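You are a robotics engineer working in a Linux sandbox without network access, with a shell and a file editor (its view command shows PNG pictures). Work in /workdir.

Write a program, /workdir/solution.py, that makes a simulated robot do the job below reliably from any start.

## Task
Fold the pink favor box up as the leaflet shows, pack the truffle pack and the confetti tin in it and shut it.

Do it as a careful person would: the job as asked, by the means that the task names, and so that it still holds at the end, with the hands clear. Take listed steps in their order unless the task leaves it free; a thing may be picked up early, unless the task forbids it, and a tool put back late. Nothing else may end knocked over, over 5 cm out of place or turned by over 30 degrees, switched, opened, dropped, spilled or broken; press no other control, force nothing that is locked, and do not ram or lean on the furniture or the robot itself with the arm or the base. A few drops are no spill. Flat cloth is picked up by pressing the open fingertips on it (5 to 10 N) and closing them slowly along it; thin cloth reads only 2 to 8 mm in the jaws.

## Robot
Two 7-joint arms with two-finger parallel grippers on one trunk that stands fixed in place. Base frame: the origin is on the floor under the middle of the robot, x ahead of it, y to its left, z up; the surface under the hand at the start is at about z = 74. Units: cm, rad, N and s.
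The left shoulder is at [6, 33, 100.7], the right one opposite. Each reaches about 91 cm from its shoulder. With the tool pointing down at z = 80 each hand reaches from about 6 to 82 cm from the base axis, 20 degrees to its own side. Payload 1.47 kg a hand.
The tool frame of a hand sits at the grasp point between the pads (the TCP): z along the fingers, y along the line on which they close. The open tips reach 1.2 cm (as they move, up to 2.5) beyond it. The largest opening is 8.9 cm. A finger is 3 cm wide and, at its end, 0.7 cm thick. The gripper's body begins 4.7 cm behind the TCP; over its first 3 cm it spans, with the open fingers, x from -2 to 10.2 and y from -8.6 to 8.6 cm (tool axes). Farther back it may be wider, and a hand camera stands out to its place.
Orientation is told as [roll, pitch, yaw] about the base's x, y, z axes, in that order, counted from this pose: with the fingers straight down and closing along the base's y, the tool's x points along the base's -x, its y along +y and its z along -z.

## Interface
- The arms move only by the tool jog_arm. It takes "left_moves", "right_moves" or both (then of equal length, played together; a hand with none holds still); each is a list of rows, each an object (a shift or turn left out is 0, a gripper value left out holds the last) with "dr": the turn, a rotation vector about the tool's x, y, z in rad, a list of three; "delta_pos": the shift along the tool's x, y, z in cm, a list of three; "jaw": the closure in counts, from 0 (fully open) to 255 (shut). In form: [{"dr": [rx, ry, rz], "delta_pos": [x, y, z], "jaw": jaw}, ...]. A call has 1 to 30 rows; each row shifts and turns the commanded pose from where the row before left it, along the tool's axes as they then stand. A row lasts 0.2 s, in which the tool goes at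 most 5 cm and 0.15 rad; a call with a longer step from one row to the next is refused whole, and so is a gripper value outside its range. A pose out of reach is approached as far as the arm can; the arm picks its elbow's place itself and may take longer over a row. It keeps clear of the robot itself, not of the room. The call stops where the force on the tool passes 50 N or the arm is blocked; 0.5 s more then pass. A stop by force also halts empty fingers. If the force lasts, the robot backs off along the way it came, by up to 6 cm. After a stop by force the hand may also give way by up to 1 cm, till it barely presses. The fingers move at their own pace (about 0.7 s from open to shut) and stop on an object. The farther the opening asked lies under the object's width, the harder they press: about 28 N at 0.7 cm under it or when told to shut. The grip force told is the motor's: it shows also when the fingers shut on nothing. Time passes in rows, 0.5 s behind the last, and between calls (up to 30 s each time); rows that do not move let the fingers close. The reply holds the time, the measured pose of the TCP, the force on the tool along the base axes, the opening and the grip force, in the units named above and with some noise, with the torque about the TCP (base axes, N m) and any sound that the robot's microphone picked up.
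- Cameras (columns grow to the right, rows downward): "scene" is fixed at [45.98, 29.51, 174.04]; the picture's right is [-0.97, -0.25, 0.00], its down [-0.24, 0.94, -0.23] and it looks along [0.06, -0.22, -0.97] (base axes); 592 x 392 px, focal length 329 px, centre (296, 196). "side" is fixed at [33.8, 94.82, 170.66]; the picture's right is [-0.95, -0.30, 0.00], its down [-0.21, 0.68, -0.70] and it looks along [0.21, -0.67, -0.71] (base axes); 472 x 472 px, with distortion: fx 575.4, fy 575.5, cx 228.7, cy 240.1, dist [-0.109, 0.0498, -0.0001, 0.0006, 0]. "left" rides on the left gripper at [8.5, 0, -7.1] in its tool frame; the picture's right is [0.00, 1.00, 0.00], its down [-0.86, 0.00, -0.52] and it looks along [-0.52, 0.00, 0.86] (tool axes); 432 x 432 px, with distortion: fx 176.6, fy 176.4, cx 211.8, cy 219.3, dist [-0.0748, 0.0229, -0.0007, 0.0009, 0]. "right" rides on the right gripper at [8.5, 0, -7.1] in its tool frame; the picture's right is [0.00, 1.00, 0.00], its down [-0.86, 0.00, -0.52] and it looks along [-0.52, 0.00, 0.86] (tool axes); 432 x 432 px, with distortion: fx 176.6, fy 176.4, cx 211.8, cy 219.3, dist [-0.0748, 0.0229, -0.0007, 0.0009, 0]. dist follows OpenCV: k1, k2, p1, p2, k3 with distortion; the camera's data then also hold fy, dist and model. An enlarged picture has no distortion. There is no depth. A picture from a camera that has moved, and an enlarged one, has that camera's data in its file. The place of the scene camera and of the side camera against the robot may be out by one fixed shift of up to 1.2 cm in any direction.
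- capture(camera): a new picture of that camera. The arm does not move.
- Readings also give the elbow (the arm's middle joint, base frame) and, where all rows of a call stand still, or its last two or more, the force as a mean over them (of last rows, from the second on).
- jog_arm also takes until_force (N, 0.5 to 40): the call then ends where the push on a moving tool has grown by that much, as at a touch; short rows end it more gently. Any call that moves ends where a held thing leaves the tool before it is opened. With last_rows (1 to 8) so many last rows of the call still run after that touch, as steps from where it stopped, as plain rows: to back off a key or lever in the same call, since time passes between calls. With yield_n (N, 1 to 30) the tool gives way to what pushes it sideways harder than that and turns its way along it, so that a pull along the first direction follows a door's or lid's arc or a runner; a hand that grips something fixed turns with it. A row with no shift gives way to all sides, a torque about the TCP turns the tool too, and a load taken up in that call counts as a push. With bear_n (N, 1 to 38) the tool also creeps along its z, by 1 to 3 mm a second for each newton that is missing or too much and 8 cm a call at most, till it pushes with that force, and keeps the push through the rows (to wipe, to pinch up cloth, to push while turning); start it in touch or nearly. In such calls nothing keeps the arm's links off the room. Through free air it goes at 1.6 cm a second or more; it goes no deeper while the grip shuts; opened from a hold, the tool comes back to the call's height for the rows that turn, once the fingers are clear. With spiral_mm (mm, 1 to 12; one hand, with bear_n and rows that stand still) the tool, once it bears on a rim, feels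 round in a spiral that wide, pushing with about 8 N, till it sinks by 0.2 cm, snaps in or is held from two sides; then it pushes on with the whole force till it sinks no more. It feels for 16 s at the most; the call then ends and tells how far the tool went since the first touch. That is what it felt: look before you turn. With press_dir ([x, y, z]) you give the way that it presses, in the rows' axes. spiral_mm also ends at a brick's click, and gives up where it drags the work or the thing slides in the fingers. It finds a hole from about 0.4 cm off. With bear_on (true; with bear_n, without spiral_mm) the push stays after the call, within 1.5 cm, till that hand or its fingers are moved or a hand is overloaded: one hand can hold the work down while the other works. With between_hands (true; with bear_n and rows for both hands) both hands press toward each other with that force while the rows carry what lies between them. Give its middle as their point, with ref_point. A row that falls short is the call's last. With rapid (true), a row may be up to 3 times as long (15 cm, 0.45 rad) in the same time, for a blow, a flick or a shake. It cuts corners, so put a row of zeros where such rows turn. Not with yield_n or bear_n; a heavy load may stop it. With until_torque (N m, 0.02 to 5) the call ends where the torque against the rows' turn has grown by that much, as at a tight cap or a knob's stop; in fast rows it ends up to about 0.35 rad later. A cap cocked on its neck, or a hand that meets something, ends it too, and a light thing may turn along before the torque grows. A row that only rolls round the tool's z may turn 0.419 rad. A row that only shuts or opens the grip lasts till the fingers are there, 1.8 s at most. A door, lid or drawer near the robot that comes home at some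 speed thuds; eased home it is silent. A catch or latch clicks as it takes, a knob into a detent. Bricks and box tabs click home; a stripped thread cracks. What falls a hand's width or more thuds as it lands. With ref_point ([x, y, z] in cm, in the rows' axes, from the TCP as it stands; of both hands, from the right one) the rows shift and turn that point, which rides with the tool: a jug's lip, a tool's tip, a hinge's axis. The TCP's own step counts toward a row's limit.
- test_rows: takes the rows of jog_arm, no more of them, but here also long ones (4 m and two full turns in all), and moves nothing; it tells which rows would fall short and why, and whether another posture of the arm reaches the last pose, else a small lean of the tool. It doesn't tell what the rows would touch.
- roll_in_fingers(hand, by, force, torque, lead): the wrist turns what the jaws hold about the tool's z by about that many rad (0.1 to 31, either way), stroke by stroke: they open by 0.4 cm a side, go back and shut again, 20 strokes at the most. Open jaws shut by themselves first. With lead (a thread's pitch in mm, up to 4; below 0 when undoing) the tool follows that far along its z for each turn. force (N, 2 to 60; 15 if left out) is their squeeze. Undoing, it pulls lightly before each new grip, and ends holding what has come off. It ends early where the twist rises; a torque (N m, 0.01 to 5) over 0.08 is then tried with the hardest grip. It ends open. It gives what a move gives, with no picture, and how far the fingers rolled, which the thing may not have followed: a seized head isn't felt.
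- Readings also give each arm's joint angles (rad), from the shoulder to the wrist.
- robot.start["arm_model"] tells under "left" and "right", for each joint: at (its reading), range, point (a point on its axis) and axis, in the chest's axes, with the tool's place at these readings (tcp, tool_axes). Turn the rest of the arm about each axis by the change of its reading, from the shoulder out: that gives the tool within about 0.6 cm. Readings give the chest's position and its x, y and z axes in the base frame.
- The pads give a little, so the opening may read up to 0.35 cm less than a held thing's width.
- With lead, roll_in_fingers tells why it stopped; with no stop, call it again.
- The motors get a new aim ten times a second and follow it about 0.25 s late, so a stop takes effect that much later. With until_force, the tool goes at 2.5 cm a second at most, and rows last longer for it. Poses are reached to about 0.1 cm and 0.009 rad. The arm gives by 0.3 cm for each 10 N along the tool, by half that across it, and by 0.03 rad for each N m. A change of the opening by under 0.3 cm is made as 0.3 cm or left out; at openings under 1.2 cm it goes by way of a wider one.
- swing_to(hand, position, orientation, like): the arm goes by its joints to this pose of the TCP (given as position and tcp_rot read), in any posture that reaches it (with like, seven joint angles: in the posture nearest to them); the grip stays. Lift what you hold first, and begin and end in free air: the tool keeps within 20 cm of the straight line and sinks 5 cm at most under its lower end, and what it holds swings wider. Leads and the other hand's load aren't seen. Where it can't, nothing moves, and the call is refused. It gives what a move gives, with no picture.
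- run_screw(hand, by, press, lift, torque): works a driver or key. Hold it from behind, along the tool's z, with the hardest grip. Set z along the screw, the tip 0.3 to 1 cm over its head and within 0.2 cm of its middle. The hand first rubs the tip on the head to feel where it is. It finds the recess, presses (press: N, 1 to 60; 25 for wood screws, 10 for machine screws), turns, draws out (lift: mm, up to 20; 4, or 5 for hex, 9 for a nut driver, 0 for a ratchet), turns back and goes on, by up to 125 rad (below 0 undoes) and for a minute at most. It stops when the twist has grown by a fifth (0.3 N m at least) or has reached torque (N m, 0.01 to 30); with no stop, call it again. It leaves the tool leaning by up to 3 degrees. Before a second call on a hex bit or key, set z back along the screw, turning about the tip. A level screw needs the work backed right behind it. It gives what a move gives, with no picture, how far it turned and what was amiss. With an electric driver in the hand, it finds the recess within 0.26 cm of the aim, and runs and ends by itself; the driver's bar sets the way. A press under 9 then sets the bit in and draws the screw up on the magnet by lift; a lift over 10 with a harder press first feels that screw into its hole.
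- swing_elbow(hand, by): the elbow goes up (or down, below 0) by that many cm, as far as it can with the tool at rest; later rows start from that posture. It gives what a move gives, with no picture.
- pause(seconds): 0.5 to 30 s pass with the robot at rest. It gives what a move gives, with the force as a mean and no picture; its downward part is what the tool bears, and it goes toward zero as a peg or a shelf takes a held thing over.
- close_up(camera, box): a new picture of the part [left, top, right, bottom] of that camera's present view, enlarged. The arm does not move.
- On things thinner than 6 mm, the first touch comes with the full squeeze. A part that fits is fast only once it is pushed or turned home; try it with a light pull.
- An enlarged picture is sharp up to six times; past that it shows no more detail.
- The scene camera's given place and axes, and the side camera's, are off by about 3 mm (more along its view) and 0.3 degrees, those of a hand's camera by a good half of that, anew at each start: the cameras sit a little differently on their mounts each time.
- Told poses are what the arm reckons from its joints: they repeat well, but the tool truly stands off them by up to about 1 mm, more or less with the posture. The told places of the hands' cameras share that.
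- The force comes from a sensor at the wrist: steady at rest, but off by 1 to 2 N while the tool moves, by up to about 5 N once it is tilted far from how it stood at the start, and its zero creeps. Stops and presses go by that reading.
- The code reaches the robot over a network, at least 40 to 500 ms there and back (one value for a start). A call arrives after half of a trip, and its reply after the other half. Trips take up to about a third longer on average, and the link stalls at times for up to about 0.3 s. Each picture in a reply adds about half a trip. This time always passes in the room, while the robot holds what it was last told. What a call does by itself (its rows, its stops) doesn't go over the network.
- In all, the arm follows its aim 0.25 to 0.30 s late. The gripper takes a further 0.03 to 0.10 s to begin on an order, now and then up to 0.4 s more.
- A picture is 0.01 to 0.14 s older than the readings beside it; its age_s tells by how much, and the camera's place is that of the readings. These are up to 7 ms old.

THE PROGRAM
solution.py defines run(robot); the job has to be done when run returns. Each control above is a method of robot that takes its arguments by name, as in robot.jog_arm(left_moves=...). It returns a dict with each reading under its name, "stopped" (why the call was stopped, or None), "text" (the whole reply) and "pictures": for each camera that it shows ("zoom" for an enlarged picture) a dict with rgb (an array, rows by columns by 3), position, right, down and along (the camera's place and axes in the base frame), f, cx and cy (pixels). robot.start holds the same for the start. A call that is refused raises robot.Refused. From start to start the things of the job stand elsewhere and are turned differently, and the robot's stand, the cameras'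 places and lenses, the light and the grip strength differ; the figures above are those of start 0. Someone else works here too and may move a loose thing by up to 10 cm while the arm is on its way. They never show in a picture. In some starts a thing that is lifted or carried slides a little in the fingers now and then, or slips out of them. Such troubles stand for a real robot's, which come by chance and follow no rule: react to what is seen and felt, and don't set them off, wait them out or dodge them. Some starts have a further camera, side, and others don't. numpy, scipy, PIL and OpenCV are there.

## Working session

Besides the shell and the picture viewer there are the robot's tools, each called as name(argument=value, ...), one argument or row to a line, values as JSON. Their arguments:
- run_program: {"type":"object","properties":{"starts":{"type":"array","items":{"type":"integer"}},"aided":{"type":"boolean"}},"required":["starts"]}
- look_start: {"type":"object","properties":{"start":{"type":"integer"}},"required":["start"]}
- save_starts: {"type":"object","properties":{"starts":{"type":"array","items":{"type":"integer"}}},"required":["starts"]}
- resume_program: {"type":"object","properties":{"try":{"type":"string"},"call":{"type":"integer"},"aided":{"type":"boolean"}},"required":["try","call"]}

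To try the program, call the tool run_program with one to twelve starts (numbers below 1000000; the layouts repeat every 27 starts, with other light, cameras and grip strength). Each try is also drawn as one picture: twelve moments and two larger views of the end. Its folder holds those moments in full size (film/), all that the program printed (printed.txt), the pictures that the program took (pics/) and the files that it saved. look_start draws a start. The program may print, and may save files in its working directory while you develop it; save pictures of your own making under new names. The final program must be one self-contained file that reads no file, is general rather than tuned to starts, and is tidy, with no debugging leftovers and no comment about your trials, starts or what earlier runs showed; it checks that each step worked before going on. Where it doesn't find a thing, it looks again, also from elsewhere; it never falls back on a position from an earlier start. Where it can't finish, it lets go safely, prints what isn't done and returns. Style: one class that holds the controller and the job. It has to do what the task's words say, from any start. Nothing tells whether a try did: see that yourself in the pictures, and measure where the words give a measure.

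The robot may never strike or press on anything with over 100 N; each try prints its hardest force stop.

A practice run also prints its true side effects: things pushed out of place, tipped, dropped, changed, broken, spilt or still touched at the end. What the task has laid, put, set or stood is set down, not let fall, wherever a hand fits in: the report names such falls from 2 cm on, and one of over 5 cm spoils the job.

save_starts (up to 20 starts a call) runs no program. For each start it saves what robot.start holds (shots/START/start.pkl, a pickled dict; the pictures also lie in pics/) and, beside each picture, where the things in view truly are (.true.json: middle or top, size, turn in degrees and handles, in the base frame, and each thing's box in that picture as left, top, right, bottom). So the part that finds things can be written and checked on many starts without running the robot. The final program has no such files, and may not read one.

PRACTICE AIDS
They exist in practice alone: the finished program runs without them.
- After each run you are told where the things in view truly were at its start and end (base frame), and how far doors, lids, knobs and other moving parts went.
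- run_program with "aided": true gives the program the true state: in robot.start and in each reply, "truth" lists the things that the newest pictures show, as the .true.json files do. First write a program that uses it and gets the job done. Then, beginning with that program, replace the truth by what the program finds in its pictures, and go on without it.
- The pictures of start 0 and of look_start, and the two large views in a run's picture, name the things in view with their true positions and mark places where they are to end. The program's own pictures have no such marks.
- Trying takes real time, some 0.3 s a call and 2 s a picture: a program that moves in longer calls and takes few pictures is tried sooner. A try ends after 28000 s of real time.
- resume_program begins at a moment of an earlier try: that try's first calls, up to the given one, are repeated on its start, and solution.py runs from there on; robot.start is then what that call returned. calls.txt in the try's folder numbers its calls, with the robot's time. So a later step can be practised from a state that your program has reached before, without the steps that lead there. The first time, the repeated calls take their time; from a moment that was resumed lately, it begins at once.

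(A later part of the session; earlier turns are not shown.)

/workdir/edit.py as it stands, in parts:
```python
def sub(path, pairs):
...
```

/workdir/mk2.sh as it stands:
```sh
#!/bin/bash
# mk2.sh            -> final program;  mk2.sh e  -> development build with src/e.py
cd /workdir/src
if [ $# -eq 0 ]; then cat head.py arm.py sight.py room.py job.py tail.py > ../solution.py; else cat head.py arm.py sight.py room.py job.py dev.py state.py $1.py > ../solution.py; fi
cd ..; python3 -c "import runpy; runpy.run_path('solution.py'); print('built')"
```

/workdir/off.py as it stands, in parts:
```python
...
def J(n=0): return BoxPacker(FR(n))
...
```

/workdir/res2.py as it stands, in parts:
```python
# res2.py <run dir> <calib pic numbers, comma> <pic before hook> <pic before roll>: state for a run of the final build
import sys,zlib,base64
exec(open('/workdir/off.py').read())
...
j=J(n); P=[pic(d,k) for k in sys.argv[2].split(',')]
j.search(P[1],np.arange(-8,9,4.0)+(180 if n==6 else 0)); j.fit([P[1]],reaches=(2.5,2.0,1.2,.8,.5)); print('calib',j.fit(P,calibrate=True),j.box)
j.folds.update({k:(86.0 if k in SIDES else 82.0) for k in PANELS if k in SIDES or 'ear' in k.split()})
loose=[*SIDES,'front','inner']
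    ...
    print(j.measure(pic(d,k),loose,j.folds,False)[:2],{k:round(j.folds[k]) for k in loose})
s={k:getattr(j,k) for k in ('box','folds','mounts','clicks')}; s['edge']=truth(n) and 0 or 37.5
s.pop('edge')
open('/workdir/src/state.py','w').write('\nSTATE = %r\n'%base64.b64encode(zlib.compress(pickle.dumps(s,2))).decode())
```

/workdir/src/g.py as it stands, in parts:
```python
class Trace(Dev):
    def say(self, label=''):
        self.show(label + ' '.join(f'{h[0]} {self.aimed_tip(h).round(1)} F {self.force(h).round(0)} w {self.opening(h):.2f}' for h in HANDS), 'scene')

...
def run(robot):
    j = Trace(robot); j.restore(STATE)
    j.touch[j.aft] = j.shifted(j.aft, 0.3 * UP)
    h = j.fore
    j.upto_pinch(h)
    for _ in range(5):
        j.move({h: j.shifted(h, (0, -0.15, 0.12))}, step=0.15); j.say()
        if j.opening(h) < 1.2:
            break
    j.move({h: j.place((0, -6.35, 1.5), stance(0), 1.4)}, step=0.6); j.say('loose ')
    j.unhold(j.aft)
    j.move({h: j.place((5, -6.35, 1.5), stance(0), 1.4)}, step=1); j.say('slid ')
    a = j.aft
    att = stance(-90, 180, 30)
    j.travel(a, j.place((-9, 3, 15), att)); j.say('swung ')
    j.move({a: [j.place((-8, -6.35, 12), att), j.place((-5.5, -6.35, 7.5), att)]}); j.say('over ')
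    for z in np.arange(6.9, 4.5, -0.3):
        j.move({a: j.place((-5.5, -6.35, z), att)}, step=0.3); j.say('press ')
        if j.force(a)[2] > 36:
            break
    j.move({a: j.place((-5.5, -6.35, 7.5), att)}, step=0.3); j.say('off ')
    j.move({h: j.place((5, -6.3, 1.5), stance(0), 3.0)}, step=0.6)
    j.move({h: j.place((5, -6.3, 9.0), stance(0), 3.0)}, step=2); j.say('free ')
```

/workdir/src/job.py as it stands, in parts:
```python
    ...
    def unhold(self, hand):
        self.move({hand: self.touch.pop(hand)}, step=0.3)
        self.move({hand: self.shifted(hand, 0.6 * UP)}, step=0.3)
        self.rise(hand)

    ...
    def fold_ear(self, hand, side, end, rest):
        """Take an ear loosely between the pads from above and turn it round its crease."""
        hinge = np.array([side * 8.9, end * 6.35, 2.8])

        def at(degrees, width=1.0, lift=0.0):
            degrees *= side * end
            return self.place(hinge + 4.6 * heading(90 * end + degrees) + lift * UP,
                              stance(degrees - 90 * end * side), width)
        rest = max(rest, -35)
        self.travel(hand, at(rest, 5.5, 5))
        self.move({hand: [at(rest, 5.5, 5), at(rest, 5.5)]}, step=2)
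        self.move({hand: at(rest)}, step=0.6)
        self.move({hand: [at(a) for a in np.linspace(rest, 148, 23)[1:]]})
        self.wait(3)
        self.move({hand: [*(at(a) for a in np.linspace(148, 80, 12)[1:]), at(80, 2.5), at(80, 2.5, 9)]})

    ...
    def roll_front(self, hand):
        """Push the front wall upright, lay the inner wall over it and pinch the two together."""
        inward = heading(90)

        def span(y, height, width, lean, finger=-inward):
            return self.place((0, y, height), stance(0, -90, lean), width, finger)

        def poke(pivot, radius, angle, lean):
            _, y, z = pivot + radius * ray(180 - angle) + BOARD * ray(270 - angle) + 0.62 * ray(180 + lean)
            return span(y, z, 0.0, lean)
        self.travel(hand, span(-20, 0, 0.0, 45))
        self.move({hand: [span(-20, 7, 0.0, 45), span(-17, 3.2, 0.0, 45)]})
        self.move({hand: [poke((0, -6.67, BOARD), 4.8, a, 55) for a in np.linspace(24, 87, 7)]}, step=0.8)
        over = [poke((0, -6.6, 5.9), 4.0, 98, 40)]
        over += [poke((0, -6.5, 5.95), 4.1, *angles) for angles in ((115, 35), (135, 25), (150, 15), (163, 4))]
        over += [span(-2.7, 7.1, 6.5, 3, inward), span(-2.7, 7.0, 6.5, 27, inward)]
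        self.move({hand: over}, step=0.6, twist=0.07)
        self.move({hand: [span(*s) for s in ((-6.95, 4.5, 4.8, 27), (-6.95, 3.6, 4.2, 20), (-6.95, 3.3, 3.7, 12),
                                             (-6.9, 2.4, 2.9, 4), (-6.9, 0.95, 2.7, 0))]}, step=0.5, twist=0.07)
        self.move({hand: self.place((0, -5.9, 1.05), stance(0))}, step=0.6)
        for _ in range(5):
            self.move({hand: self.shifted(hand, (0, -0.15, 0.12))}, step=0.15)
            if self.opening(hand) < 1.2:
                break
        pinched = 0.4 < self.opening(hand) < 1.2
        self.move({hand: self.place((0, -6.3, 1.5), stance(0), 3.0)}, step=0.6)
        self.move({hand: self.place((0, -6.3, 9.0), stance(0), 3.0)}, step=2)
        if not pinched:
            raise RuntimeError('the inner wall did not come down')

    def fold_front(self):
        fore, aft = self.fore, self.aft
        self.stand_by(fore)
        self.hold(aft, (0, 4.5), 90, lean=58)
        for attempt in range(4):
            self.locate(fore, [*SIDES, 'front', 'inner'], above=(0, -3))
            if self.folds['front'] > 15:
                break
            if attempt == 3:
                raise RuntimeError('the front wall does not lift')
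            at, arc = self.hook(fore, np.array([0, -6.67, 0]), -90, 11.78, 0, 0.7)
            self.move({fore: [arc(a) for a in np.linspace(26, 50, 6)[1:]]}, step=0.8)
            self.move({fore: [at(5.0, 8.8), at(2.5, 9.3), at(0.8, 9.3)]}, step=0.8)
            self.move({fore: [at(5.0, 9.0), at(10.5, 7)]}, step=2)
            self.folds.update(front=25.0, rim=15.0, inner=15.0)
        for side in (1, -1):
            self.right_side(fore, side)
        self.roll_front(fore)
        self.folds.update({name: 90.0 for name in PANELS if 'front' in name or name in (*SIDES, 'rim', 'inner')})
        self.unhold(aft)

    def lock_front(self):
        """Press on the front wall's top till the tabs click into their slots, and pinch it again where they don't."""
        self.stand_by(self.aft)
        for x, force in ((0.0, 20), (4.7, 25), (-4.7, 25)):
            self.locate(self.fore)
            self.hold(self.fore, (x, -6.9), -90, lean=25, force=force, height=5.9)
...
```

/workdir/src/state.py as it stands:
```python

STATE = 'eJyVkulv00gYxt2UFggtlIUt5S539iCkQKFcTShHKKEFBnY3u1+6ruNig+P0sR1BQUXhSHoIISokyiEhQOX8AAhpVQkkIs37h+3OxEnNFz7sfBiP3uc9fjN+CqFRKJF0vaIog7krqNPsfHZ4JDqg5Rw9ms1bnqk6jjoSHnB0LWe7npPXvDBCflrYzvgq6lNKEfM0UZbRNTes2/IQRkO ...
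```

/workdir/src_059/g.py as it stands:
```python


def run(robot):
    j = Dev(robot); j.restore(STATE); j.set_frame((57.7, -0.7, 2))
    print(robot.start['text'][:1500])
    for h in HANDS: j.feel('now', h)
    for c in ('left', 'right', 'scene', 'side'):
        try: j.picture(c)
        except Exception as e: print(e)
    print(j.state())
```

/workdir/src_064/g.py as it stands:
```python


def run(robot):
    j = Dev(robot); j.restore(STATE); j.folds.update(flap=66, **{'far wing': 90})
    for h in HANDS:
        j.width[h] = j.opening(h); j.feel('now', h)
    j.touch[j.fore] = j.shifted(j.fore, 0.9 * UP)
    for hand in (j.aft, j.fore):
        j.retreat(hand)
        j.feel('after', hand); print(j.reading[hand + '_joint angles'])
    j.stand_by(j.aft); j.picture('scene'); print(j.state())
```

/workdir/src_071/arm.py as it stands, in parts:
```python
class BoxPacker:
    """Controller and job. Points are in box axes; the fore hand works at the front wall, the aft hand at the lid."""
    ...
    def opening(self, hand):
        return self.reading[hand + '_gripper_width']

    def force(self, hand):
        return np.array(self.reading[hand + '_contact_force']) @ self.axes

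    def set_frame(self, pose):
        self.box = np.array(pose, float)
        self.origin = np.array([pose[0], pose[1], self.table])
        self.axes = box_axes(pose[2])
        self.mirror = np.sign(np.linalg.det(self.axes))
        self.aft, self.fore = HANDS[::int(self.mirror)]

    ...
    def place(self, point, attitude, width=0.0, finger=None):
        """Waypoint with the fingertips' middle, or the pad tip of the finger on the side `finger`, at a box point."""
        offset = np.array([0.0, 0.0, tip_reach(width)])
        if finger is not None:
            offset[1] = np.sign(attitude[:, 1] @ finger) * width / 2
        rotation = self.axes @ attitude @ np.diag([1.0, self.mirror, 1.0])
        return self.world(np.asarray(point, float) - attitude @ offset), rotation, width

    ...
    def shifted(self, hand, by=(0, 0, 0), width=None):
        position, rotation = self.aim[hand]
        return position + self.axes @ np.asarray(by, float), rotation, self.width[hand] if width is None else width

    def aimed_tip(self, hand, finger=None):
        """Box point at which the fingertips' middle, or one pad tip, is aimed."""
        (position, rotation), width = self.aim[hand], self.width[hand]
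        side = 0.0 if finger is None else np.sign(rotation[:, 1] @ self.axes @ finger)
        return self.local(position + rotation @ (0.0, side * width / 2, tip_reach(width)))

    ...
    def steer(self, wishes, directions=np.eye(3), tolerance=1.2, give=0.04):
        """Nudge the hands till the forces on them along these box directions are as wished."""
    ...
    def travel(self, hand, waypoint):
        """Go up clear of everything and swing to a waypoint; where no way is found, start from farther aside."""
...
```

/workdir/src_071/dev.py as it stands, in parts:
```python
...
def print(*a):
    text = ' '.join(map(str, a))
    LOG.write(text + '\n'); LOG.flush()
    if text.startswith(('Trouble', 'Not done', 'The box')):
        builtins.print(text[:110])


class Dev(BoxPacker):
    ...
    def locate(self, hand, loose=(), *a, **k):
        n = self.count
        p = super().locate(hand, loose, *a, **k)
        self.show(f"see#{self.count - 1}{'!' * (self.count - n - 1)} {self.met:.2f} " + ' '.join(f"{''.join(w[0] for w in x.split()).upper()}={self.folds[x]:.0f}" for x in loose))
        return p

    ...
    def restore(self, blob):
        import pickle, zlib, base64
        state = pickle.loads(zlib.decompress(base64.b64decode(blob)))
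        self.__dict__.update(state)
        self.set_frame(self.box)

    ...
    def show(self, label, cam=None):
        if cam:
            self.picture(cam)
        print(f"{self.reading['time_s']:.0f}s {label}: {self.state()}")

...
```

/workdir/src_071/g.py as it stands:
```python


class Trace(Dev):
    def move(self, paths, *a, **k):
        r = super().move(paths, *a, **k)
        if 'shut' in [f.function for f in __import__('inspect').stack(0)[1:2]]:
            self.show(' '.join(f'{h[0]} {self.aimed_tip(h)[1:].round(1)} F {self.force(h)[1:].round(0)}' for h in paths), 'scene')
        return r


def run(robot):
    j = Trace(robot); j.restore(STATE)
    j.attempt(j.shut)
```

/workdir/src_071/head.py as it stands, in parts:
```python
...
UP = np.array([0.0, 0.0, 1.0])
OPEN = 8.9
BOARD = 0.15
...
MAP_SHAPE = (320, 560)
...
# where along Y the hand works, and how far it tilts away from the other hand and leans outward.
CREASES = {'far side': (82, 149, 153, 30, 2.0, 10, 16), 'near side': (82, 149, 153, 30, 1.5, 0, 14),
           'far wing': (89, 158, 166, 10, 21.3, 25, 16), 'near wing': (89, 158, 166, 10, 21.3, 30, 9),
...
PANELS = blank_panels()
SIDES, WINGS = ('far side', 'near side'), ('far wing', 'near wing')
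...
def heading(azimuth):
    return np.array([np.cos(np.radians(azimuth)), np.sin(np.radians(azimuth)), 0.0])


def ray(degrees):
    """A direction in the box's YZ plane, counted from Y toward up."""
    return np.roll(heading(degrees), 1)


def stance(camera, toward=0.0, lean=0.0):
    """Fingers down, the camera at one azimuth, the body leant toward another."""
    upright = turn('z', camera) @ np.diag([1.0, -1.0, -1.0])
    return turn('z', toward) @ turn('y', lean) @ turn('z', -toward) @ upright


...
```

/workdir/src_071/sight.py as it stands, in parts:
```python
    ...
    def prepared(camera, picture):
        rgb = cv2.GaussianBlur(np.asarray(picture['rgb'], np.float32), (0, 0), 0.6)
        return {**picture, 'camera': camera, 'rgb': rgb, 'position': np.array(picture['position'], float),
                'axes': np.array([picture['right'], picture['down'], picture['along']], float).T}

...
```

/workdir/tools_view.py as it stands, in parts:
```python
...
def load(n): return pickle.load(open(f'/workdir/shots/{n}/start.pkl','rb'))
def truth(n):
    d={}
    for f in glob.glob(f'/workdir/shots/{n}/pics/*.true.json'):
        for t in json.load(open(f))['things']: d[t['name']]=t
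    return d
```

resume_program(
  try="071_start26",
  call=300,
  aided=true,
)

```text
start 26: the program ran to its end; ended at 621 s after 52 calls; force stops 0; side effects: favor front is still touched; favor inner is still touched; picture: runs/074_start26/film.png
truly, at the start (base frame, cm): pink favor box middle [57.9, -6.7, 74.1], turned 23.0 degrees; truffle pack middle [48.8, -28.5, 74.9], turned 174.0 degrees; pink favor box inside top [57.8, -6.5, 74.3], turned 23.0 degrees; confetti tin middle [52.4, 32.3, 74.9], turned 20.0 degrees; coupe glass middle [54.1, -41.7, 78.4], turned -90.0 degrees; coupe glass middle [69.3, -41.2, 78.4], turned -90.0 degrees; pink favor box inner wall middle [64.1, -21.3, 74.1], turned to -0.0 degrees (shut 90.0, open 0.0); coupe glass middle [61.9, -48.1, 78.4], turned -90.0 degrees; pink favor box left front ear middle [50.9, -19.7, 74.1], turned to -0.0 degrees (shut 90.0, open 0.0); pink favor box wall top middle [62.9, -18.4, 74.1], turned to -0.0 degrees (shut 90.0, open 0.0); pink favor box front wall middle [61.6, -15.5, 74.1], turned to -0.0 degrees (shut 90.0, open 0.0); coupe glass middle [51.5, -51.5, 78.4], turned -90.0 degrees; coupe glass middle [72.1, -51.1, 78.4], turned -90.0 degrees; pink favor box left side middle [47.3, -11.2, 74.1], turned to -0.0 degrees (shut 90.0, open 0.0); pink favor box lid flap middle [47.4, 18.2, 74.1], turned to -0.0 degrees (shut 90.0, open 0.0); pink favor box right front ear middle [72.1, -10.7, 74.1], turned to -0.0 degrees (shut 90.0, open 0.0)
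truly, at the end (base frame, cm): pink favor box middle [60.4, -1.5, 80.1], turned 0.0 degrees; truffle pack middle [48.8, -28.5, 74.9], turned 174.0 degrees; pink favor box inside top [60.4, -1.3, 80.2], turned 0.0 degrees; confetti tin middle [68.3, 34.9, 74.9], turned 20.0 degrees; pink favor box inner wall middle [60.4, -5.6, 84.8], turned to 109.1 degrees (shut 90.0, open 0.0); pink favor box front wall middle [60.4, -7.4, 84.4], turned to 88.8 degrees (shut 90.0, open 0.0); pink favor box wall top middle [60.4, -6.6, 87.3], turned to 45.2 degrees (shut 90.0, open 0.0); pink favor box left front ear middle [54.6, -7.0, 84.4], turned to 89.5 degrees (shut 90.0, open 0.0); pink favor box right front ear middle [66.3, -7.0, 84.4], turned to 89.5 degrees (shut 90.0, open 0.0); pink favor box left side middle [51.7, -0.8, 83.0], turned to 87.7 degrees (shut 90.0, open 0.0); pink favor box right side middle [69.2, -0.9, 82.9], turned to 87.8 degrees (shut 90.0, open 0.0); pink favor box left back ear middle [54.6, 5.7, 81.6], turned to 82.3 degrees (shut 90.0, open 0.0); pink favor box right back ear middle [66.3, 5.7, 81.5], turned to 81.9 degrees (shut 90.0, open 0.0); pink favor box back wall middle [60.4, 7.9, 78.1], turned to 0.6 degrees (shut 90.0, open 0.0); pink favor box left lid wing middle [50.1, 17.0, 76.3], turned to 0.0 degrees (shut 90.0, open 0.0); pink favor box lid middle [60.4, 16.7, 76.3], turned to 0.6 degrees (shut 90.0, open 0.0)
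truly, parts that move: pink favor box inner wall turns from 90 (shut) to 0 (open) degrees: -0 at the start, -0 to 120.8 on the way, 109.1 at the end; pink favor box left front ear turns from 90 (shut) to 0 (open) degrees: -0 at the start, -0 to 98.8 on the way, 89.5 at the end; pink favor box wall top turns from 90 (shut) to 0 (open) degrees: -0 at the start, -0 to 59.2 on the way, 45.2 at the end; pink favor box front wall turns from 90 (shut) to 0 (open) degrees: -0 at the start, -0 to 91.3 on the way, 88.8 at the end; pink favor box left side turns from 90 (shut) to 0 (open) degrees: -0 at the start, -0 to 87.8 on the way, 87.7 at the end; pink favor box lid flap turns from 90 (shut) to 0 (open) degrees: -0 at the start, -0 to -0 on the way, -0 at the end; pink favor box right front ear turns from 90 (shut) to 0 (open) degrees: -0 at the start, -0 to 98.2 on the way, 89.5 at the end; pink favor box back wall turns from 90 (shut) to 0 (open) degrees: 0 at the start, 0 to 0.6 on the way, 0.6 at the end
```

```bash
cd /workdir && sed 's/ err.*//' $(ls -d runs/* | tail -1)/log.txt
```

```text
588s pinch l [0.1 4.5 1.5] F [ 1.  2. 25.] w 0.00 r [-0.  -5.9  1. ] F [ 2. 14. 12.] w 5.17: fw=89 iw=106 lbe=82 lfe=89 ls=84 rbe=82 rfe=89 rs=84 wt=35
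589s l [0.1 4.5 1.5] F [ 1.  2. 25.] w 0.00 r [ 0.  -6.1  1.2] F [ 1. 13. 12.] w 4.76: iw=109 wt=40
591s l [0.1 4.5 1.5] F [ 1.  2. 25.] w 0.00 r [ 0.  -6.2  1.3] F [ 1. 12. 11.] w 4.25: iw=112 ls=86 rs=86 wt=46
592s l [0.1 4.5 1.5] F [ 1.  1. 25.] w 0.00 r [ 0.  -6.4  1.4] F [-0. 11. 10.] w 3.64: iw=114 wt=55
      STOP stopped in row 2 (right hand): the held thing left the tool; the commanded pose is now the measured one
594s l [0.1 4.5 1.5] F [0. 0. 3.] w 0.00 r [ 0.  -6.5  1.5] F [-0.  3.  3.] w 0.92: fw=90 iw=120 ls=88 rs=88 wt=59
596s loose l [0.1 4.5 1.5] F [-0. -1.  3.] w 0.00 r [-0.  -6.4  1.5] F [-0.  2.  1.] w 1.43: iw=119 wt=54
601s slid l [ 0.1  4.5 15. ] F [0. 0. 0.] w 0.00 r [ 5.  -6.4  1.5] F [-0.  0.  0.] w 1.50: wt=53
604s swung l [-9.  3. 15.] F [ 1.  1. -0.] w 0.00 r [ 5.  -6.4  1.5] F [-0.  1.  0.] w 1.50: 
606s over l [-5.5 -6.4  7.5] F [0. 0. 0.] w 0.00 r [ 5.  -6.4  1.5] F [-0.  0.  0.] w 1.50: 
607s press l [-5.5 -6.4  6.9] F [1. 1. 0.] w 0.00 r [ 5.  -6.4  1.5] F [-0.  0.  0.] w 1.50: 
608s press l [-5.5 -6.4  6.6] F [1. 1. 0.] w 0.00 r [ 5.  -6.4  1.5] F [-0.  0.  0.] w 1.50: 
609s press l [-5.5 -6.4  6.3] F [1. 1. 0.] w 0.00 r [ 5.  -6.4  1.5] F [-0.  0.  0.] w 1.50: 
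610s press l [-5.5 -6.4  6. ] F [0. 1. 0.] w 0.00 r [ 5.  -6.4  1.5] F [-0.  0.  0.] w 1.50: 
611s press l [-5.5 -6.4  5.7] F [1. 0. 0.] w 0.00 r [ 5.  -6.4  1.5] F [-0.  1.  0.] w 1.50: 
612s press l [-5.5 -6.4  5.4] F [0. 1. 0.] w 0.00 r [ 5.  -6.4  1.5] F [-0.  0.  0.] w 1.50: 
613s press l [-5.5 -6.4  5.1] F [1. 0. 0.] w 0.00 r [ 5.  -6.4  1.5] F [-0.  0.  0.] w 1.50: 
614s press l [-5.5 -6.4  4.8] F [0. 1. 0.] w 0.00 r [ 5.  -6.4  1.5] F [-0.  0.  0.] w 1.50: 
615s press l [-5.5 -6.4  4.5] F [0. 0. 0.] w 0.00 r [ 5.  -6.4  1.5] F [0. 0. 0.] w 1.50: 
618s off l [-5.5 -6.4  7.5] F [ 0.  1. -0.] w 0.00 r [ 5.  -6.4  1.5] F [-0.  0.  0.] w 1.50: 
621s free l [-5.5 -6.4  7.5] F [0. 1. 0.] w 0.00 r [ 5.  -6.3  9. ] F [-0.  0.  0.] w 2.79: fw=89 iw=109 wt=45
```

```bash
cd /workdir && python3 - <<'EOF'
s=open('src/g.py').read()
s=s.replace('''    j.unhold(j.aft)
    j.move({h: j.place((5, -6.35, 1.5), stance(0), 1.4)}, step=1); j.say('slid ')
''','''    j.steer({j.aft: 25 * UP}, give=0.05)
    j.move({h: j.place((5, -6.35, 1.5), stance(0), 1.4)}, step=1); j.say('slid ')
    j.unhold(j.aft)
''').replace('''    j.move({h: j.place((5, -6.3, 1.5), stance(0), 3.0)}, step=0.6)
    j.move({h: j.place((5, -6.3, 9.0), stance(0), 3.0)}, step=2); j.say('free ')
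''','''    j.move({h: j.place((5, -6.3, 1.5), stance(0), 3.0)}, step=0.6); j.say('free ')
''').replace("j.shifted(h, (0, -0.15, 0.12))}, step=0.15); j.say()","j.shifted(h, (0, -0.15, 0.12))}, step=0.15)")
open('src/g.py','w').write(s)
EOF
./mk2.sh g
```

```text
built
```

resume_program(
  try="071_start26",
  call=300,
  aided=true,
)

```text
start 26: the program ran to its end; ended at 628 s after 53 calls; force stops 0; side effects: favor front is still touched; favor inner is still touched; picture: runs/075_start26/film.png
truly, at the start (base frame, cm): pink favor box middle [57.9, -6.7, 74.1], turned 23.0 degrees; truffle pack middle [48.8, -28.5, 74.9], turned 174.0 degrees; pink favor box inside top [57.8, -6.5, 74.3], turned 23.0 degrees; confetti tin middle [52.4, 32.3, 74.9], turned 20.0 degrees; coupe glass middle [54.1, -41.7, 78.4], turned -90.0 degrees; coupe glass middle [69.3, -41.2, 78.4], turned -90.0 degrees; pink favor box inner wall middle [64.1, -21.3, 74.1], turned to -0.0 degrees (shut 90.0, open 0.0); coupe glass middle [61.9, -48.1, 78.4], turned -90.0 degrees; pink favor box left front ear middle [50.9, -19.7, 74.1], turned to -0.0 degrees (shut 90.0, open 0.0); pink favor box wall top middle [62.9, -18.4, 74.1], turned to -0.0 degrees (shut 90.0, open 0.0); pink favor box front wall middle [61.6, -15.5, 74.1], turned to -0.0 degrees (shut 90.0, open 0.0); coupe glass middle [51.5, -51.5, 78.4], turned -90.0 degrees; coupe glass middle [72.1, -51.1, 78.4], turned -90.0 degrees; pink favor box left side middle [47.3, -11.2, 74.1], turned to -0.0 degrees (shut 90.0, open 0.0); pink favor box lid flap middle [47.4, 18.2, 74.1], turned to -0.0 degrees (shut 90.0, open 0.0); pink favor box right front ear middle [72.1, -10.7, 74.1], turned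 to -0.0 degrees (shut 90.0, open 0.0)
truly, at the end (base frame, cm): pink favor box middle [56.1, -1.0, 74.1], turned 0.0 degrees; truffle pack middle [48.8, -28.5, 74.9], turned 174.0 degrees; pink favor box inside top [56.1, -0.9, 74.3], turned 0.0 degrees; confetti tin middle [68.3, 34.9, 74.9], turned 20.0 degrees; pink favor box right front ear middle [61.9, -7.4, 77.1], turned to 89.5 degrees (shut 90.0, open 0.0); pink favor box inner wall middle [56.1, -6.1, 77.7], turned to 101.3 degrees (shut 90.0, open 0.0); pink favor box front wall middle [56.1, -7.8, 77.0], turned to 88.5 degrees (shut 90.0, open 0.0); pink favor box wall top middle [56.1, -7.5, 80.1], turned to 54.6 degrees (shut 90.0, open 0.0); pink favor box left front ear middle [50.3, -7.3, 77.1], turned to 89.5 degrees (shut 90.0, open 0.0); pink favor box right side middle [64.9, -1.1, 77.0], turned to 88.2 degrees (shut 90.0, open 0.0); pink favor box left side middle [47.4, -1.0, 77.0], turned to 88.0 degrees (shut 90.0, open 0.0); pink favor box right back ear middle [62.0, 5.7, 77.1], turned to 81.9 degrees (shut 90.0, open 0.0); pink favor box left back ear middle [50.4, 5.7, 77.1], turned to 82.3 degrees (shut 90.0, open 0.0); pink favor box back wall middle [56.2, 8.5, 74.2], turned to 0.0 degrees (shut 90.0, open 0.0); pink favor box lid middle [56.3, 17.5, 74.2], turned to -0.0 degrees (shut 90.0, open 0.0); pink favor box right lid wing middle [66.6, 17.7, 74.2], turned to 0.0 degrees (shut 90.0, open 0.0)
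truly, parts that move: pink favor box inner wall turns from 90 (shut) to 0 (open) degrees: -0 at the start, -0 to 121 on the way, 101.3 at the end; pink favor box left front ear turns from 90 (shut) to 0 (open) degrees: -0 at the start, -0 to 98.8 on the way, 89.5 at the end; pink favor box wall top turns from 90 (shut) to 0 (open) degrees: -0 at the start, -0 to 70.5 on the way, 54.6 at the end; pink favor box front wall turns from 90 (shut) to 0 (open) degrees: -0 at the start, -0 to 91.3 on the way, 88.5 at the end; pink favor box left side turns from 90 (shut) to 0 (open) degrees: -0 at the start, -0 to 88.3 on the way, 88 at the end; pink favor box lid flap turns from 90 (shut) to 0 (open) degrees: -0 at the start, -0 to -0 on the way, -0 at the end; pink favor box right front ear turns from 90 (shut) to 0 (open) degrees: -0 at the start, -0 to 98.3 on the way, 89.5 at the end; pink favor box back wall turns from 90 (shut) to 0 (open) degrees: 0 at the start, -1.3 to 0.2 on the way, 0 at the end
```

```bash
cd /workdir && sed 's/ err.*//' $(ls -d runs/* | tail -1)/log.txt
```

```text
588s pinch l [0.1 4.5 1.5] F [ 1.  2. 25.] w 0.00 r [-0.  -5.9  1. ] F [ 1. 14. 12.] w 5.17: fw=89 iw=106 lbe=82 lfe=89 ls=84 rbe=82 rfe=89 rs=84 wt=35
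      STOP stopped in row 2 (right hand): the held thing left the tool; the commanded pose is now the measured one
597s loose l [0.1 4.5 1.5] F [1. 0. 3.] w 0.00 r [-0.  -6.4  1.5] F [0. 3. 1.] w 1.43: fw=90 iw=119 ls=88 rs=88 wt=54
603s slid l [-0.4  4.8  0.2] F [ 2. -0. 23.] w 0.00 r [ 5.  -6.4  1.5] F [-3.  2.  1.] w 1.50: iw=121 wt=52
610s swung l [-9.  3. 15.] F [0. 0. 0.] w 0.00 r [ 5.  -6.4  1.5] F [-0.  0.  0.] w 1.50: iw=120
612s over l [-5.5 -6.4  7.5] F [1. 1. 0.] w 0.00 r [ 5.  -6.4  1.5] F [0. 0. 0.] w 1.50: 
613s press l [-5.5 -6.4  6.9] F [1. 0. 0.] w 0.00 r [ 5.  -6.4  1.5] F [-0.  0.  0.] w 1.50: 
614s press l [-5.5 -6.4  6.6] F [0. 1. 1.] w 0.00 r [ 5.  -6.4  1.5] F [0. 0. 0.] w 1.50: 
615s press l [-5.5 -6.4  6.3] F [-0.  2.  4.] w 0.00 r [ 5.  -6.4  1.5] F [ 1.  0. -1.] w 1.50: 
616s press l [-5.5 -6.4  6. ] F [-1.  2.  7.] w 0.00 r [ 5.  -6.4  1.5] F [ 1.  0. -1.] w 1.50: 
617s press l [-5.5 -6.4  5.7] F [-1.  3. 11.] w 0.00 r [ 5.  -6.4  1.5] F [ 1. -1. -1.] w 1.53: bw=-1 iw=118 wt=54
618s press l [-5.5 -6.4  5.4] F [-4.  4. 15.] w 0.00 r [ 5.  -6.4  1.5] F [ 2. -1.  0.] w 1.53: iw=117 wt=55
619s press l [-5.5 -6.4  5.1] F [-4.  5. 18.] w 0.00 r [ 5.  -6.4  1.5] F [ 2. -1.  0.] w 1.53: iw=114 wt=58
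620s press l [-5.5 -6.4  4.8] F [-6.  5. 23.] w 0.00 r [ 5.  -6.4  1.5] F [ 2. -3.  0.] w 1.56: iw=111 wt=63
621s press l [-5.5 -6.4  4.5] F [-7.  6. 26.] w 0.00 r [ 5.  -6.4  1.5] F [ 2. -4.  0.] w 1.56: iw=104 wt=70
      STOP stopped in row 4 (right hand): the held thing left the tool; the commanded pose is now the measured one
626s off l [-5.5 -6.4  7.5] F [ 0.  0. -0.] w 0.00 r [ 5.  -6.4  1.5] F [-0.  1.  1.] w 1.50: bw=-0 iw=107 wt=66
628s free l [-5.5 -6.4  7.5] F [ 0.  0. -0.] w 0.00 r [ 5.  -6.3  1.5] F [-0.  1.  2.] w 2.99: fw=88 iw=101 wt=55
```

```bash
cd /workdir
cat > caps.py <<'EOF'
import sys,glob,os
d=glob.glob('/workdir/runs/'+sys.argv[1])[0]
c=[l.split()[0] for l in open(d+'/calls.txt') if 'capture' in l]
p=[os.path.basename(f)[:-4] for f in sorted(glob.glob(d+'/pics/*.png')) if '/000_' not in f]
print(' '.join(f'{a}={b}' for a,b in list(zip(p,c))[:int(sys.argv[2]) if len(sys.argv)>2 else 99]))
EOF
for s in 26 33 44; do python3 caps.py 071_start$s 27; done
python3 - <<'EOF'
import re
s=open('/workdir/res2.py').read()
s=s.replace("j.folds.update({k:(86.0","if len(sys.argv)>3: j.folds.update({k:(86.0")
s=s.replace("s={k:getattr(j,k) for k in ('box','folds','mounts','clicks')}; s['edge']=truth(n) and 0 or 37.5\ns.pop('edge')","""k=J(n); k.set_frame(j.box); sc=BoxPacker.prepared('scene',load(n)['pictures']['scene'])
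s={k:getattr(j,k) for k in ('box','folds','mounts','clicks')}; s['edge']=float(os.environ['EDGE']); s['bare']=np.ones(MAP_SHAPE,bool); s['end']=np.inf""").replace("import sys,zlib,base64","import sys,zlib,base64,os")
open('/workdir/res2.py','w').write(s)
EOF
sed -n '/def chart/,/def nearer/p' src/room.py; grep -h calibrated runs/06[45]*/log.txt | cut -c1-90; ls -d runs/06[45]*
```

```text
004_scene=3 009_right=7 012_right=10 019_left=15 022_left=18 028_left=23 047_right=37 071_left=56 075_left=59 078_left=62 082_left=65 088_right=69 091_right=72 095_right=75 100_left=79 113_left=90 160_left=131 201_left=168 216_left=182 239_left=202 259_right=221 281_right=241 301_right=260 330_right=287 369_right=324 387_right=341 406_right=359
004_scene=3 009_right=7 013_right=10 019_left=15 024_right=19 044_right=35 048_right=38 051_right=41 055_right=44 061_left=48 064_left=51 068_left=54 073_right=58 088_right=70 135_right=110 171_right=141 190_right=158 213_right=178 229_left=193 251_left=213 267_left=228 294_left=253 329_left=286 348_left=304 364_left=319 390_left=344 408_left=361
003_scene=3 008_right=7 011_right=10 018_left=15 021_left=18 027_left=23 045_right=37 066_left=54 072_right=58 092_left=74 096_left=77 099_left=80 103_left=83 108_right=87 111_right=90 115_right=93 119_left=97 133_left=109 174_left=145 212_left=179 228_left=194 251_left=214 267_right=229 289_right=249 305_right=264 333_right=291 369_right=325
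    def chart(self, picture):
        """Add to the map of the bare table what this picture shows of it, or what only the box and the items hide."""
        plain = ndimage.binary_opening(self.contrast(picture, 0.0)[0] < 1.0, iterations=2)
        hidden = spaced(self.shade(picture, 0.0)) < 1.0
        for name in self.items:
            hidden |= self.patch(name, 1.5)
        x, y = np.indices(MAP_SHAPE) / MAP_SCALE + MAP_CORNER[:, None, None]
        if not self.bare.any():
            ahead = np.abs(y - self.box[1]) < 28
            self.edge = x[np.argmax((plain & ahead).sum(1) > 0.6 * (~hidden & ahead).sum(1) + 10), 0]
            band = (x > self.edge + 2) & (x < self.edge + 32)
            self.end = y[0, np.flatnonzero((plain & band).sum(0) > 0.6 * (~hidden & band).sum(0) + 10)[-1]]
        patches = ndimage.label((self.bare | plain | hidden) & (x > self.edge) & (y < self.end))[0]
        self.bare = patches == np.bincount(patches[patches > 0]).argmax()

    def clearance(self):
        """For each cell, how far off the nearest of the other things on the table stands."""
        x, y = np.indices(MAP_SHAPE) / MAP_SCALE + MAP_CORNER[:, None, None]
        things = ndimage.binary_opening(~self.bare & (x > self.edge + 2.5) & (y < self.end - 2.5), iterations=2)
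        return spaced(things) - spaced(~things) - 0.7

    def nearer_hand(self, point=None):
123s calibrated 0.93 pose [52.88  0.13 -0.73] edge 43.5 end 39.75:  err [0.08 0.03 0.27] t
118s calibrated 0.98 pose [55.14 -0.08 -1.99] edge 38.25 end 34.5:  err [ 0.04 -0.08  0.01
120s calibrated 0.99 pose [55.43 -0.12  1.19] edge 38.5 end 39.5:  err [ 0.03 -0.12  0.19]
93s calibrated 0.96 pose [52.82  0.55 -0.5 ] edge 43.0 end 39.25:  err [-0.08 -0.15 -0.5 ]
118s calibrated 0.98 pose [55.46  0.73  0.9 ] edge 38.25 end 44.5:  err [ 0.06 -0.17 -0.1 
121s calibrated 0.96 pose [55.24  0.33 -0.29] edge 38.5 end 34.5:  err [ 0.04 -0.07 -0.29]
158s calibrated 0.98 pose [50.37  1.04  1.77] edge 33.25 end 44.5:  err [-0.03  0.04 -0.23
162s calibrated 0.98 pose [53.05  0.21 -0.16] edge 43.5 end 34.5:  err [-0.05  0.01 -0.16]
149s calibrated 0.98 pose [49.89  1.08 -0.41] edge 33.25 end 44.5:  err [-0.01 -0.02 -0.41
174s calibrated 0.95 pose [52.99  1.18 -0.04] edge 43.5 end 44.5:  err [-0.01 -0.02 -0.04]
139s calibrated 0.92 pose [53.08  6.14 -0.05] edge 43.25 end 49.5:  err [-0.02 -0.06 -0.05
111s calibrated 0.98 pose [55.3  -0.97  0.02] edge 38.25 end 34.75:  err [-0.   -0.17  0.0
runs/064_start10
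runs/064_start11
runs/064_start14
runs/064_start3
runs/064_start5
runs/064_start7
runs/065_start15
runs/065_start16
runs/065_start18
runs/065_start19
runs/065_start22
runs/065_start23
```

```bash
cd /workdir && python3 - <<'EOF'
from edit import sub
sub('src/head.py',[("'far side': (82, 149, 153, 30,","'far side': (86, 151, 158, 30,"),("'near side': (82, 149, 153, 30,","'near side': (86, 151, 158, 30,")])
sub('src/job.py',[("        self.wait(3)\n","        self.wait(25 if end < 0 else 3)\n")])
EOF
cat > src/g.py <<'EOF'


class Trace(Dev):
    watch = ('roll_front',)

    def move(self, paths, *a, **k):
        if __import__('inspect').stack(0)[1].function in self.watch:
            (hand, path), = paths.items()
            for waypoint in path if isinstance(path, list) else [path]:
                r = super().move({hand: waypoint}, *a, **k)
                self.show(f'{self.aimed_tip(hand)[1:].round(1)} F {self.force(hand)[1:].round(0)} w {self.opening(hand):.1f}', 'scene')
            return r
        return super().move(paths, *a, **k)

    def wait(self, s):
        super().wait(s)
        if __import__('inspect').stack(0)[1].function in ('fold_ear', 'right_side'):
            self.show('held', 'scene')

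    def roll_front(self, hand):
        self.show('before roll', 'scene')
        super().roll_front(hand)


def run(robot):
    j = Trace(robot); j.restore(STATE); j.part = slice(1, 5)
    j.run()
EOF
EDGE=38.4 python3 res2.py 071_start26 75,78,82,88,91,95 && ./mk2.sh g
```

```text
calib 0.9861809045226131 [55.05  0.18  0.63]
built
```

resume_program(
  try="071_start26",
  call=75,
  aided=true,
)

```text
start 26: the program ran to its end; ended at 815 s after 336 calls; force stops 0; side effects: none; picture: runs/076_start26/film.png
truly, at the start (base frame, cm): pink favor box middle [57.9, -6.7, 74.1], turned 23.0 degrees; truffle pack middle [48.8, -28.5, 74.9], turned 174.0 degrees; pink favor box inside top [57.8, -6.5, 74.3], turned 23.0 degrees; confetti tin middle [52.4, 32.3, 74.9], turned 20.0 degrees; coupe glass middle [54.1, -41.7, 78.4], turned -90.0 degrees; coupe glass middle [69.3, -41.2, 78.4], turned -90.0 degrees; pink favor box inner wall middle [64.1, -21.3, 74.1], turned to -0.0 degrees (shut 90.0, open 0.0); coupe glass middle [61.9, -48.1, 78.4], turned -90.0 degrees; pink favor box left front ear middle [50.9, -19.7, 74.1], turned to -0.0 degrees (shut 90.0, open 0.0); pink favor box wall top middle [62.9, -18.4, 74.1], turned to -0.0 degrees (shut 90.0, open 0.0); pink favor box front wall middle [61.6, -15.5, 74.1], turned to -0.0 degrees (shut 90.0, open 0.0); coupe glass middle [51.5, -51.5, 78.4], turned -90.0 degrees; coupe glass middle [72.1, -51.1, 78.4], turned -90.0 degrees; pink favor box left side middle [47.3, -11.2, 74.1], turned to -0.0 degrees (shut 90.0, open 0.0); pink favor box lid flap middle [47.4, 18.2, 74.1], turned to -0.0 degrees (shut 90.0, open 0.0); pink favor box right front ear middle [72.1, -10.7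, 74.1], turned to -0.0 degrees (shut 90.0, open 0.0)
truly, at the end (base frame, cm): pink favor box middle [55.1, 0.2, 74.2], turned 1.0 degrees; truffle pack middle [48.8, -28.5, 74.9], turned 174.0 degrees; pink favor box inside top [55.1, 0.4, 74.3], turned 1.0 degrees; confetti tin middle [68.3, 34.9, 74.9], turned 20.0 degrees; pink favor box wall top middle [55.2, -6.1, 79.9], turned to 80.4 degrees (shut 90.0, open 0.0); pink favor box inner wall middle [55.2, -5.7, 77.2], turned to 98.8 degrees (shut 90.0, open 0.0); pink favor box front wall middle [55.2, -6.4, 77.0], turned to 89.6 degrees (shut 90.0, open 0.0); pink favor box left front ear middle [49.5, -6.2, 76.9], turned to 89.6 degrees (shut 90.0, open 0.0); pink favor box right front ear middle [60.8, -6.0, 76.9], turned to 89.6 degrees (shut 90.0, open 0.0); pink favor box left side middle [46.5, 0.1, 77.0], turned to 91.3 degrees (shut 90.0, open 0.0); pink favor box right side middle [63.6, 0.4, 77.0], turned to 91.3 degrees (shut 90.0, open 0.0); pink favor box left back ear middle [49.3, 6.8, 76.9], turned to 83.1 degrees (shut 90.0, open 0.0); pink favor box right back ear middle [60.6, 7.0, 76.9], turned to 82.6 degrees (shut 90.0, open 0.0); pink favor box back wall middle [54.9, 9.8, 74.2], turned to -0.0 degrees (shut 90.0, open 0.0); pink favor box lid middle [54.7, 18.8, 74.1], turned to 0.0 degrees (shut 90.0, open 0.0); pink favor box left lid wing middle [44.4, 18.9, 74.2], turned to 0.0 degrees (shut 90.0, open 0.0)
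truly, parts that move: pink favor box inner wall turns from 90 (shut) to 0 (open) degrees: -0 at the start, -0 to 109.1 on the way, 98.8 at the end; pink favor box left front ear turns from 90 (shut) to 0 (open) degrees: -0 at the start, -70.7 to 144.5 on the way, 89.6 at the end; pink favor box wall top turns from 90 (shut) to 0 (open) degrees: -0 at the start, -0.1 to 97.5 on the way, 80.4 at the end; pink favor box front wall turns from 90 (shut) to 0 (open) degrees: -0 at the start, -0 to 90.5 on the way, 89.6 at the end; pink favor box left side turns from 90 (shut) to 0 (open) degrees: -0 at the start, -0 to 158.8 on the way, 91.3 at the end; pink favor box lid flap turns from 90 (shut) to 0 (open) degrees: -0 at the start, -0 to -0 on the way, 0 at the end; pink favor box right front ear turns from 90 (shut) to 0 (open) degrees: -0 at the start, -73.4 to 143.4 on the way, 89.6 at the end; pink favor box left back ear turns from 90 (shut) to 0 (open) degrees: 0 at the start, -70.7 to 146.1 on the way, 83.1 at the end
The box is folded, packed and shut.
```

```bash
cd /workdir && sed -E 's/ err.*//; s/^[0-9]+s //; s/see#[0-9]+//' $(ls -d runs/* | tail -1)/log.txt
```

```text
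== the sides
 1.00 FS=-1 NS=-1: 
 0.91 FS=-1 NS=-1: 
peak F [ 3.  4. 13.]: rbe=-20 rfe=-20 rs=144
 0.91 FS=86 FFE=-13 FBE=-13: rbe=-13 rfe=-13 rs=88
peak F [8. 6. 9.]: rbe=-72 rfe=-72 rs=159
 0.90 FS=97 FFE=-44 FBE=-43: rbe=-42 rfe=-42 rs=95
peak F [-3.  2. 12.]: lbe=-25 lfe=-26 ls=146
 0.90 NS=84 NFE=-13 NBE=-13: lbe=-13 lfe=-13 ls=87
peak F [-6.  0.  6.]: lbe=-70 lfe=-70 ls=158
 0.86 NS=91 NFE=-41 NBE=-41: lbe=-39 lfe=-39 ls=94
== the ears
 0.94 FS=97 NS=91 FBE=-42 NBE=-41: 
held: rbe=145 rs=86
held: lbe=146 ls=89 rbe=83
 0.96 FS=85 NS=85 FBE=75 NBE=77: lbe=83
 0.90 FS=84 NS=85 FFE=-43 NFE=-40: 
held: rfe=143
held: lfe=144 ls=87 rfe=81
 0.86 FS=85 NS=84 FFE=81 NFE=79: lfe=84
== the front wall
 0.88 FS=85 NS=84 F=0 I=0: 
 0.87 FS=83 NS=84 F=34 I=-5: fw=33 iw=3 lfe=86 rfe=85 rs=85 wt=10
held: rfe=88 rs=92
held: lfe=88 ls=92
before roll: 
[-20.   7.] F [1. 0.] w 0.0: 
[-17.    3.2] F [ 0. -0.] w 0.0: 
[-11.5   1.5] F [-14.  10.] w 0.0: fw=24 iw=8 wt=20
[-11.1   2.2] F [-13.   9.] w 0.0: fw=33 iw=4 wt=16
[-10.5   2.9] F [-5.  6.] w 0.0: fw=46 wt=12
[-9.9  3.5] F [-5.  6.] w 0.0: fw=54 iw=3
[-9.1  4. ] F [-5.  7.] w 0.0: fw=62
[-8.3  4.3] F [-4.  7.] w 0.0: fw=71
[-7.4  4.4] F [-2.  1.] w 0.0: fw=80 lfe=89 rfe=89 wt=11
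[-6.7  9.5] F [-0.  1.] w 0.0: fw=85 iw=4 wt=13
[-5.4  9.4] F [-2. -0.] w 0.0: fw=90 iw=6 wt=16
[-4.3  8.7] F [-3.  2.] w 0.0: iw=13 wt=28
[-3.6  8. ] F [-2.  3.] w 0.0: wt=44
[-3.2  7.2] F [-1.  3.] w 0.0: wt=58
[-5.9  6.9] F [1. 3.] w 6.6: iw=11 wt=64
[-5.6  5.5] F [1. 4.] w 6.6: fw=90
[-4.8  5.6] F [0. 2.] w 4.9: fw=88 wt=72
[-5.   4.3] F [0. 4.] w 4.2: fw=85 iw=16 wt=92
      STOP stopped in row 2 (right hand): the held thing left the tool; the commanded pose is now the measured one
[-5.1  3.7] F [2. 5.] w 3.8: fw=86 iw=38 wt=88
      STOP stopped in row 3 (right hand): the held thing left the tool; the commanded pose is now the measured one
[-5.5  2.5] F [3. 4.] w 2.9: fw=89 iw=52 wt=98
[-5.6  1. ] F [4. 5.] w 2.7: iw=63
[-5.9  1. ] F [5. 5.] w 2.1: iw=83 wt=84
[-6.1  1.2] F [5. 3.] w 1.8: iw=93 wt=77
[-6.2  1.3] F [3. 2.] w 0.9: fw=90 iw=109 wt=71
[-6.3  1.5] F [0. 0.] w 3.0: iw=100 wt=79
[-6.3  9. ] F [1. 0.] w 3.0: 
== its tabs
 0.99 : wt=80
      SOUND heard: click, click
The box is folded, packed and shut.
```

```bash
cd /workdir && python3 - <<'EOF'
from edit import sub
sub('src/head.py',[("'far side': (86, 151, 158, 30,","'far side': (88, 151, 156, 30,"),("'near side': (86, 151, 158, 30,","'near side': (88, 151, 156, 30,")])
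sub('src/job.py',[("        self.wait(25 if end < 0 else 3)\n","        self.wait(3)\n"),
(("    def roll_front(self, hand):","        self.move({hand: [span(*s) for s in"),'''    def roll_front(self, hand):
        """Push the front wall upright, lay the inner wall over it and pinch the two together.

        An inner wall that hangs over already is taken between the open fingers at once."""
        inward = heading(90)

        def span(y, height, width, lean, finger=-inward):
            return self.place((0, y, height), stance(0, -90, lean), width, finger)

        def poke(pivot, radius, angle, lean):
            _, y, z = pivot + radius * ray(180 - angle) + BOARD * ray(270 - angle) + 0.62 * ray(180 + lean)
            return span(y, z, 0.0, lean)
        if self.folds['rim'] + self.folds['inner'] < 60:
            self.travel(hand, span(-20, 0, 0.0, 45))
            self.move({hand: [span(-20, 7, 0.0, 45), span(-17, 3.2, 0.0, 45)]})
            self.move({hand: [poke((0, -6.67, BOARD), 4.8, a, 55) for a in np.linspace(24, 87, 7)]}, step=0.8)
            over = [poke((0, -6.6, 5.9), 4.0, 98, 40)]
            over += [poke((0, -6.5, 5.95), 4.1, *angles) for angles in ((115, 35), (135, 25), (150, 15), (163, 4))]
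            over += [span(-2.7, 7.1, 6.5, 3, inward), span(-2.7, 7.0, 6.5, 27, inward)]
        else:
            self.travel(hand, span(-17, 0, OPEN, 45))
            self.move({hand: [span(-17, 7, OPEN, 45), span(-13, 4, OPEN, 45)]})
            over = [span(-10.2, 2.6, OPEN, 45), span(-8.2, 3.4, OPEN, 42), span(-6.95, 4.2, 7.0, 35)]
        self.move({hand: over}, step=0.6, twist=0.07)
'''),
('''        pinched = 0.4 < self.opening(hand) < 1.2
''',''),
('''        if not pinched:
            raise RuntimeError('the inner wall did not come down')
''',''),
('''        self.folds.update({name: 90.0 for name in PANELS if 'front' in name or name in (*SIDES, 'rim', 'inner')})
        self.unhold(aft)
''','''        self.folds.update({name: 90.0 for name in PANELS if 'front' in name or name in (*SIDES, 'rim', 'inner')})
        self.locate(fore, ['front'], above=(0, -3))
        if self.folds['front'] < 75:
            self.folds.update(rim=35.0, inner=50.0)
            raise RuntimeError('the front wall has sprung back')
        self.folds['front'] = 90.0
        self.unhold(aft)
''')])
EOF
sed -n '/def roll_front/,/def lock_front/p' src/job.py | tail -42
cat > src/g.py <<'EOF'


class Trace(Dev):
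    rolls = 0

    def move(self, paths, *a, **k):
        if __import__('inspect').stack(0)[1].function == 'roll_front':
            (hand, path), = paths.items()
            if self.rolls == 1:
                if isinstance(path, list) and len(path) == 5:
                    super().move({hand: path}, *a, **k)
                    self.show('spoil', 'scene')
                    return super().move({hand: [self.shifted(hand, width=7.0), self.shifted(hand, (0, -2, 9), 7.0)]}, step=1.0)
                if self.aimed_tip(hand)[2] > 9 and not isinstance(path, list):
                    return False
                return super().move(paths, *a, **k)
            for waypoint in path if isinstance(path, list) else [path]:
                r = super().move({hand: waypoint}, *a, **k)
                self.show(f'{self.aimed_tip(hand)[1:].round(1)} F {self.force(hand)[1:].round(0)} w {self.opening(hand):.1f}', 'scene')
            return r
        return super().move(paths, *a, **k)

    def roll_front(self, hand):
        self.rolls += 1
        self.show('before roll', 'scene')
        super().roll_front(hand)


def run(robot):
    j = Trace(robot); j.restore(STATE); j.part = slice(1, 5)
    j.run()
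EOF
EDGE=0 python3 res2.py 071_start44 96,99,103,108,111,115
```

```text
        else:
            self.travel(hand, span(-17, 0, OPEN, 45))
            self.move({hand: [span(-17, 7, OPEN, 45), span(-13, 4, OPEN, 45)]})
            over = [span(-10.2, 2.6, OPEN, 45), span(-8.2, 3.4, OPEN, 42), span(-6.95, 4.2, 7.0, 35)]
        self.move({hand: over}, step=0.6, twist=0.07)
        self.move({hand: [span(*s) for s in ((-6.95, 4.5, 4.8, 27), (-6.95, 3.6, 4.2, 20), (-6.95, 3.3, 3.7, 12),
                                             (-6.9, 2.4, 2.9, 4), (-6.9, 0.95, 2.7, 0))]}, step=0.5, twist=0.07)
        self.move({hand: self.place((0, -5.9, 1.05), stance(0))}, step=0.6)
        for _ in range(5):
            self.move({hand: self.shifted(hand, (0, -0.15, 0.12))}, step=0.15)
            if self.opening(hand) < 1.2:
                break
        self.move({hand: self.place((0, -6.3, 1.5), stance(0), 3.0)}, step=0.6)
        self.move({hand: self.place((0, -6.3, 9.0), stance(0), 3.0)}, step=2)

    def fold_front(self):
        fore, aft = self.fore, self.aft
        self.stand_by(fore)
        self.hold(aft, (0, 4.5), 90, lean=58)
        for attempt in range(4):
            self.locate(fore, [*SIDES, 'front', 'inner'], above=(0, -3))
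            if self.folds['front'] > 15:
                break
            if attempt == 3:
                raise RuntimeError('the front wall does not lift')
            at, arc = self.hook(fore, np.array([0, -6.67, 0]), -90, 11.78, 0, 0.7)
            self.move({fore: [arc(a) for a in np.linspace(26, 50, 6)[1:]]}, step=0.8)
            self.move({fore: [at(5.0, 8.8), at(2.5, 9.3), at(0.8, 9.3)]}, step=0.8)
            self.move({fore: [at(5.0, 9.0), at(10.5, 7)]}, step=2)
            self.folds.update(front=25.0, rim=15.0, inner=15.0)
        for side in (1, -1):
            self.right_side(fore, side)
        self.roll_front(fore)
        self.folds.update({name: 90.0 for name in PANELS if 'front' in name or name in (*SIDES, 'rim', 'inner')})
        self.locate(fore, ['front'], above=(0, -3))
        if self.folds['front'] < 75:
            self.folds.update(rim=35.0, inner=50.0)
            raise RuntimeError('the front wall has sprung back')
        self.folds['front'] = 90.0
        self.unhold(aft)

    def lock_front(self):
calib 0.952020202020202 [56.81 -2.86  0.16]
```

```bash
cd /workdir && EDGE=48.3 python3 res2.py 071_start44 96,99,103,108,111,115 && ./mk2.sh g
```

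```text
calib 0.952020202020202 [56.81 -2.86  0.16]
built
```

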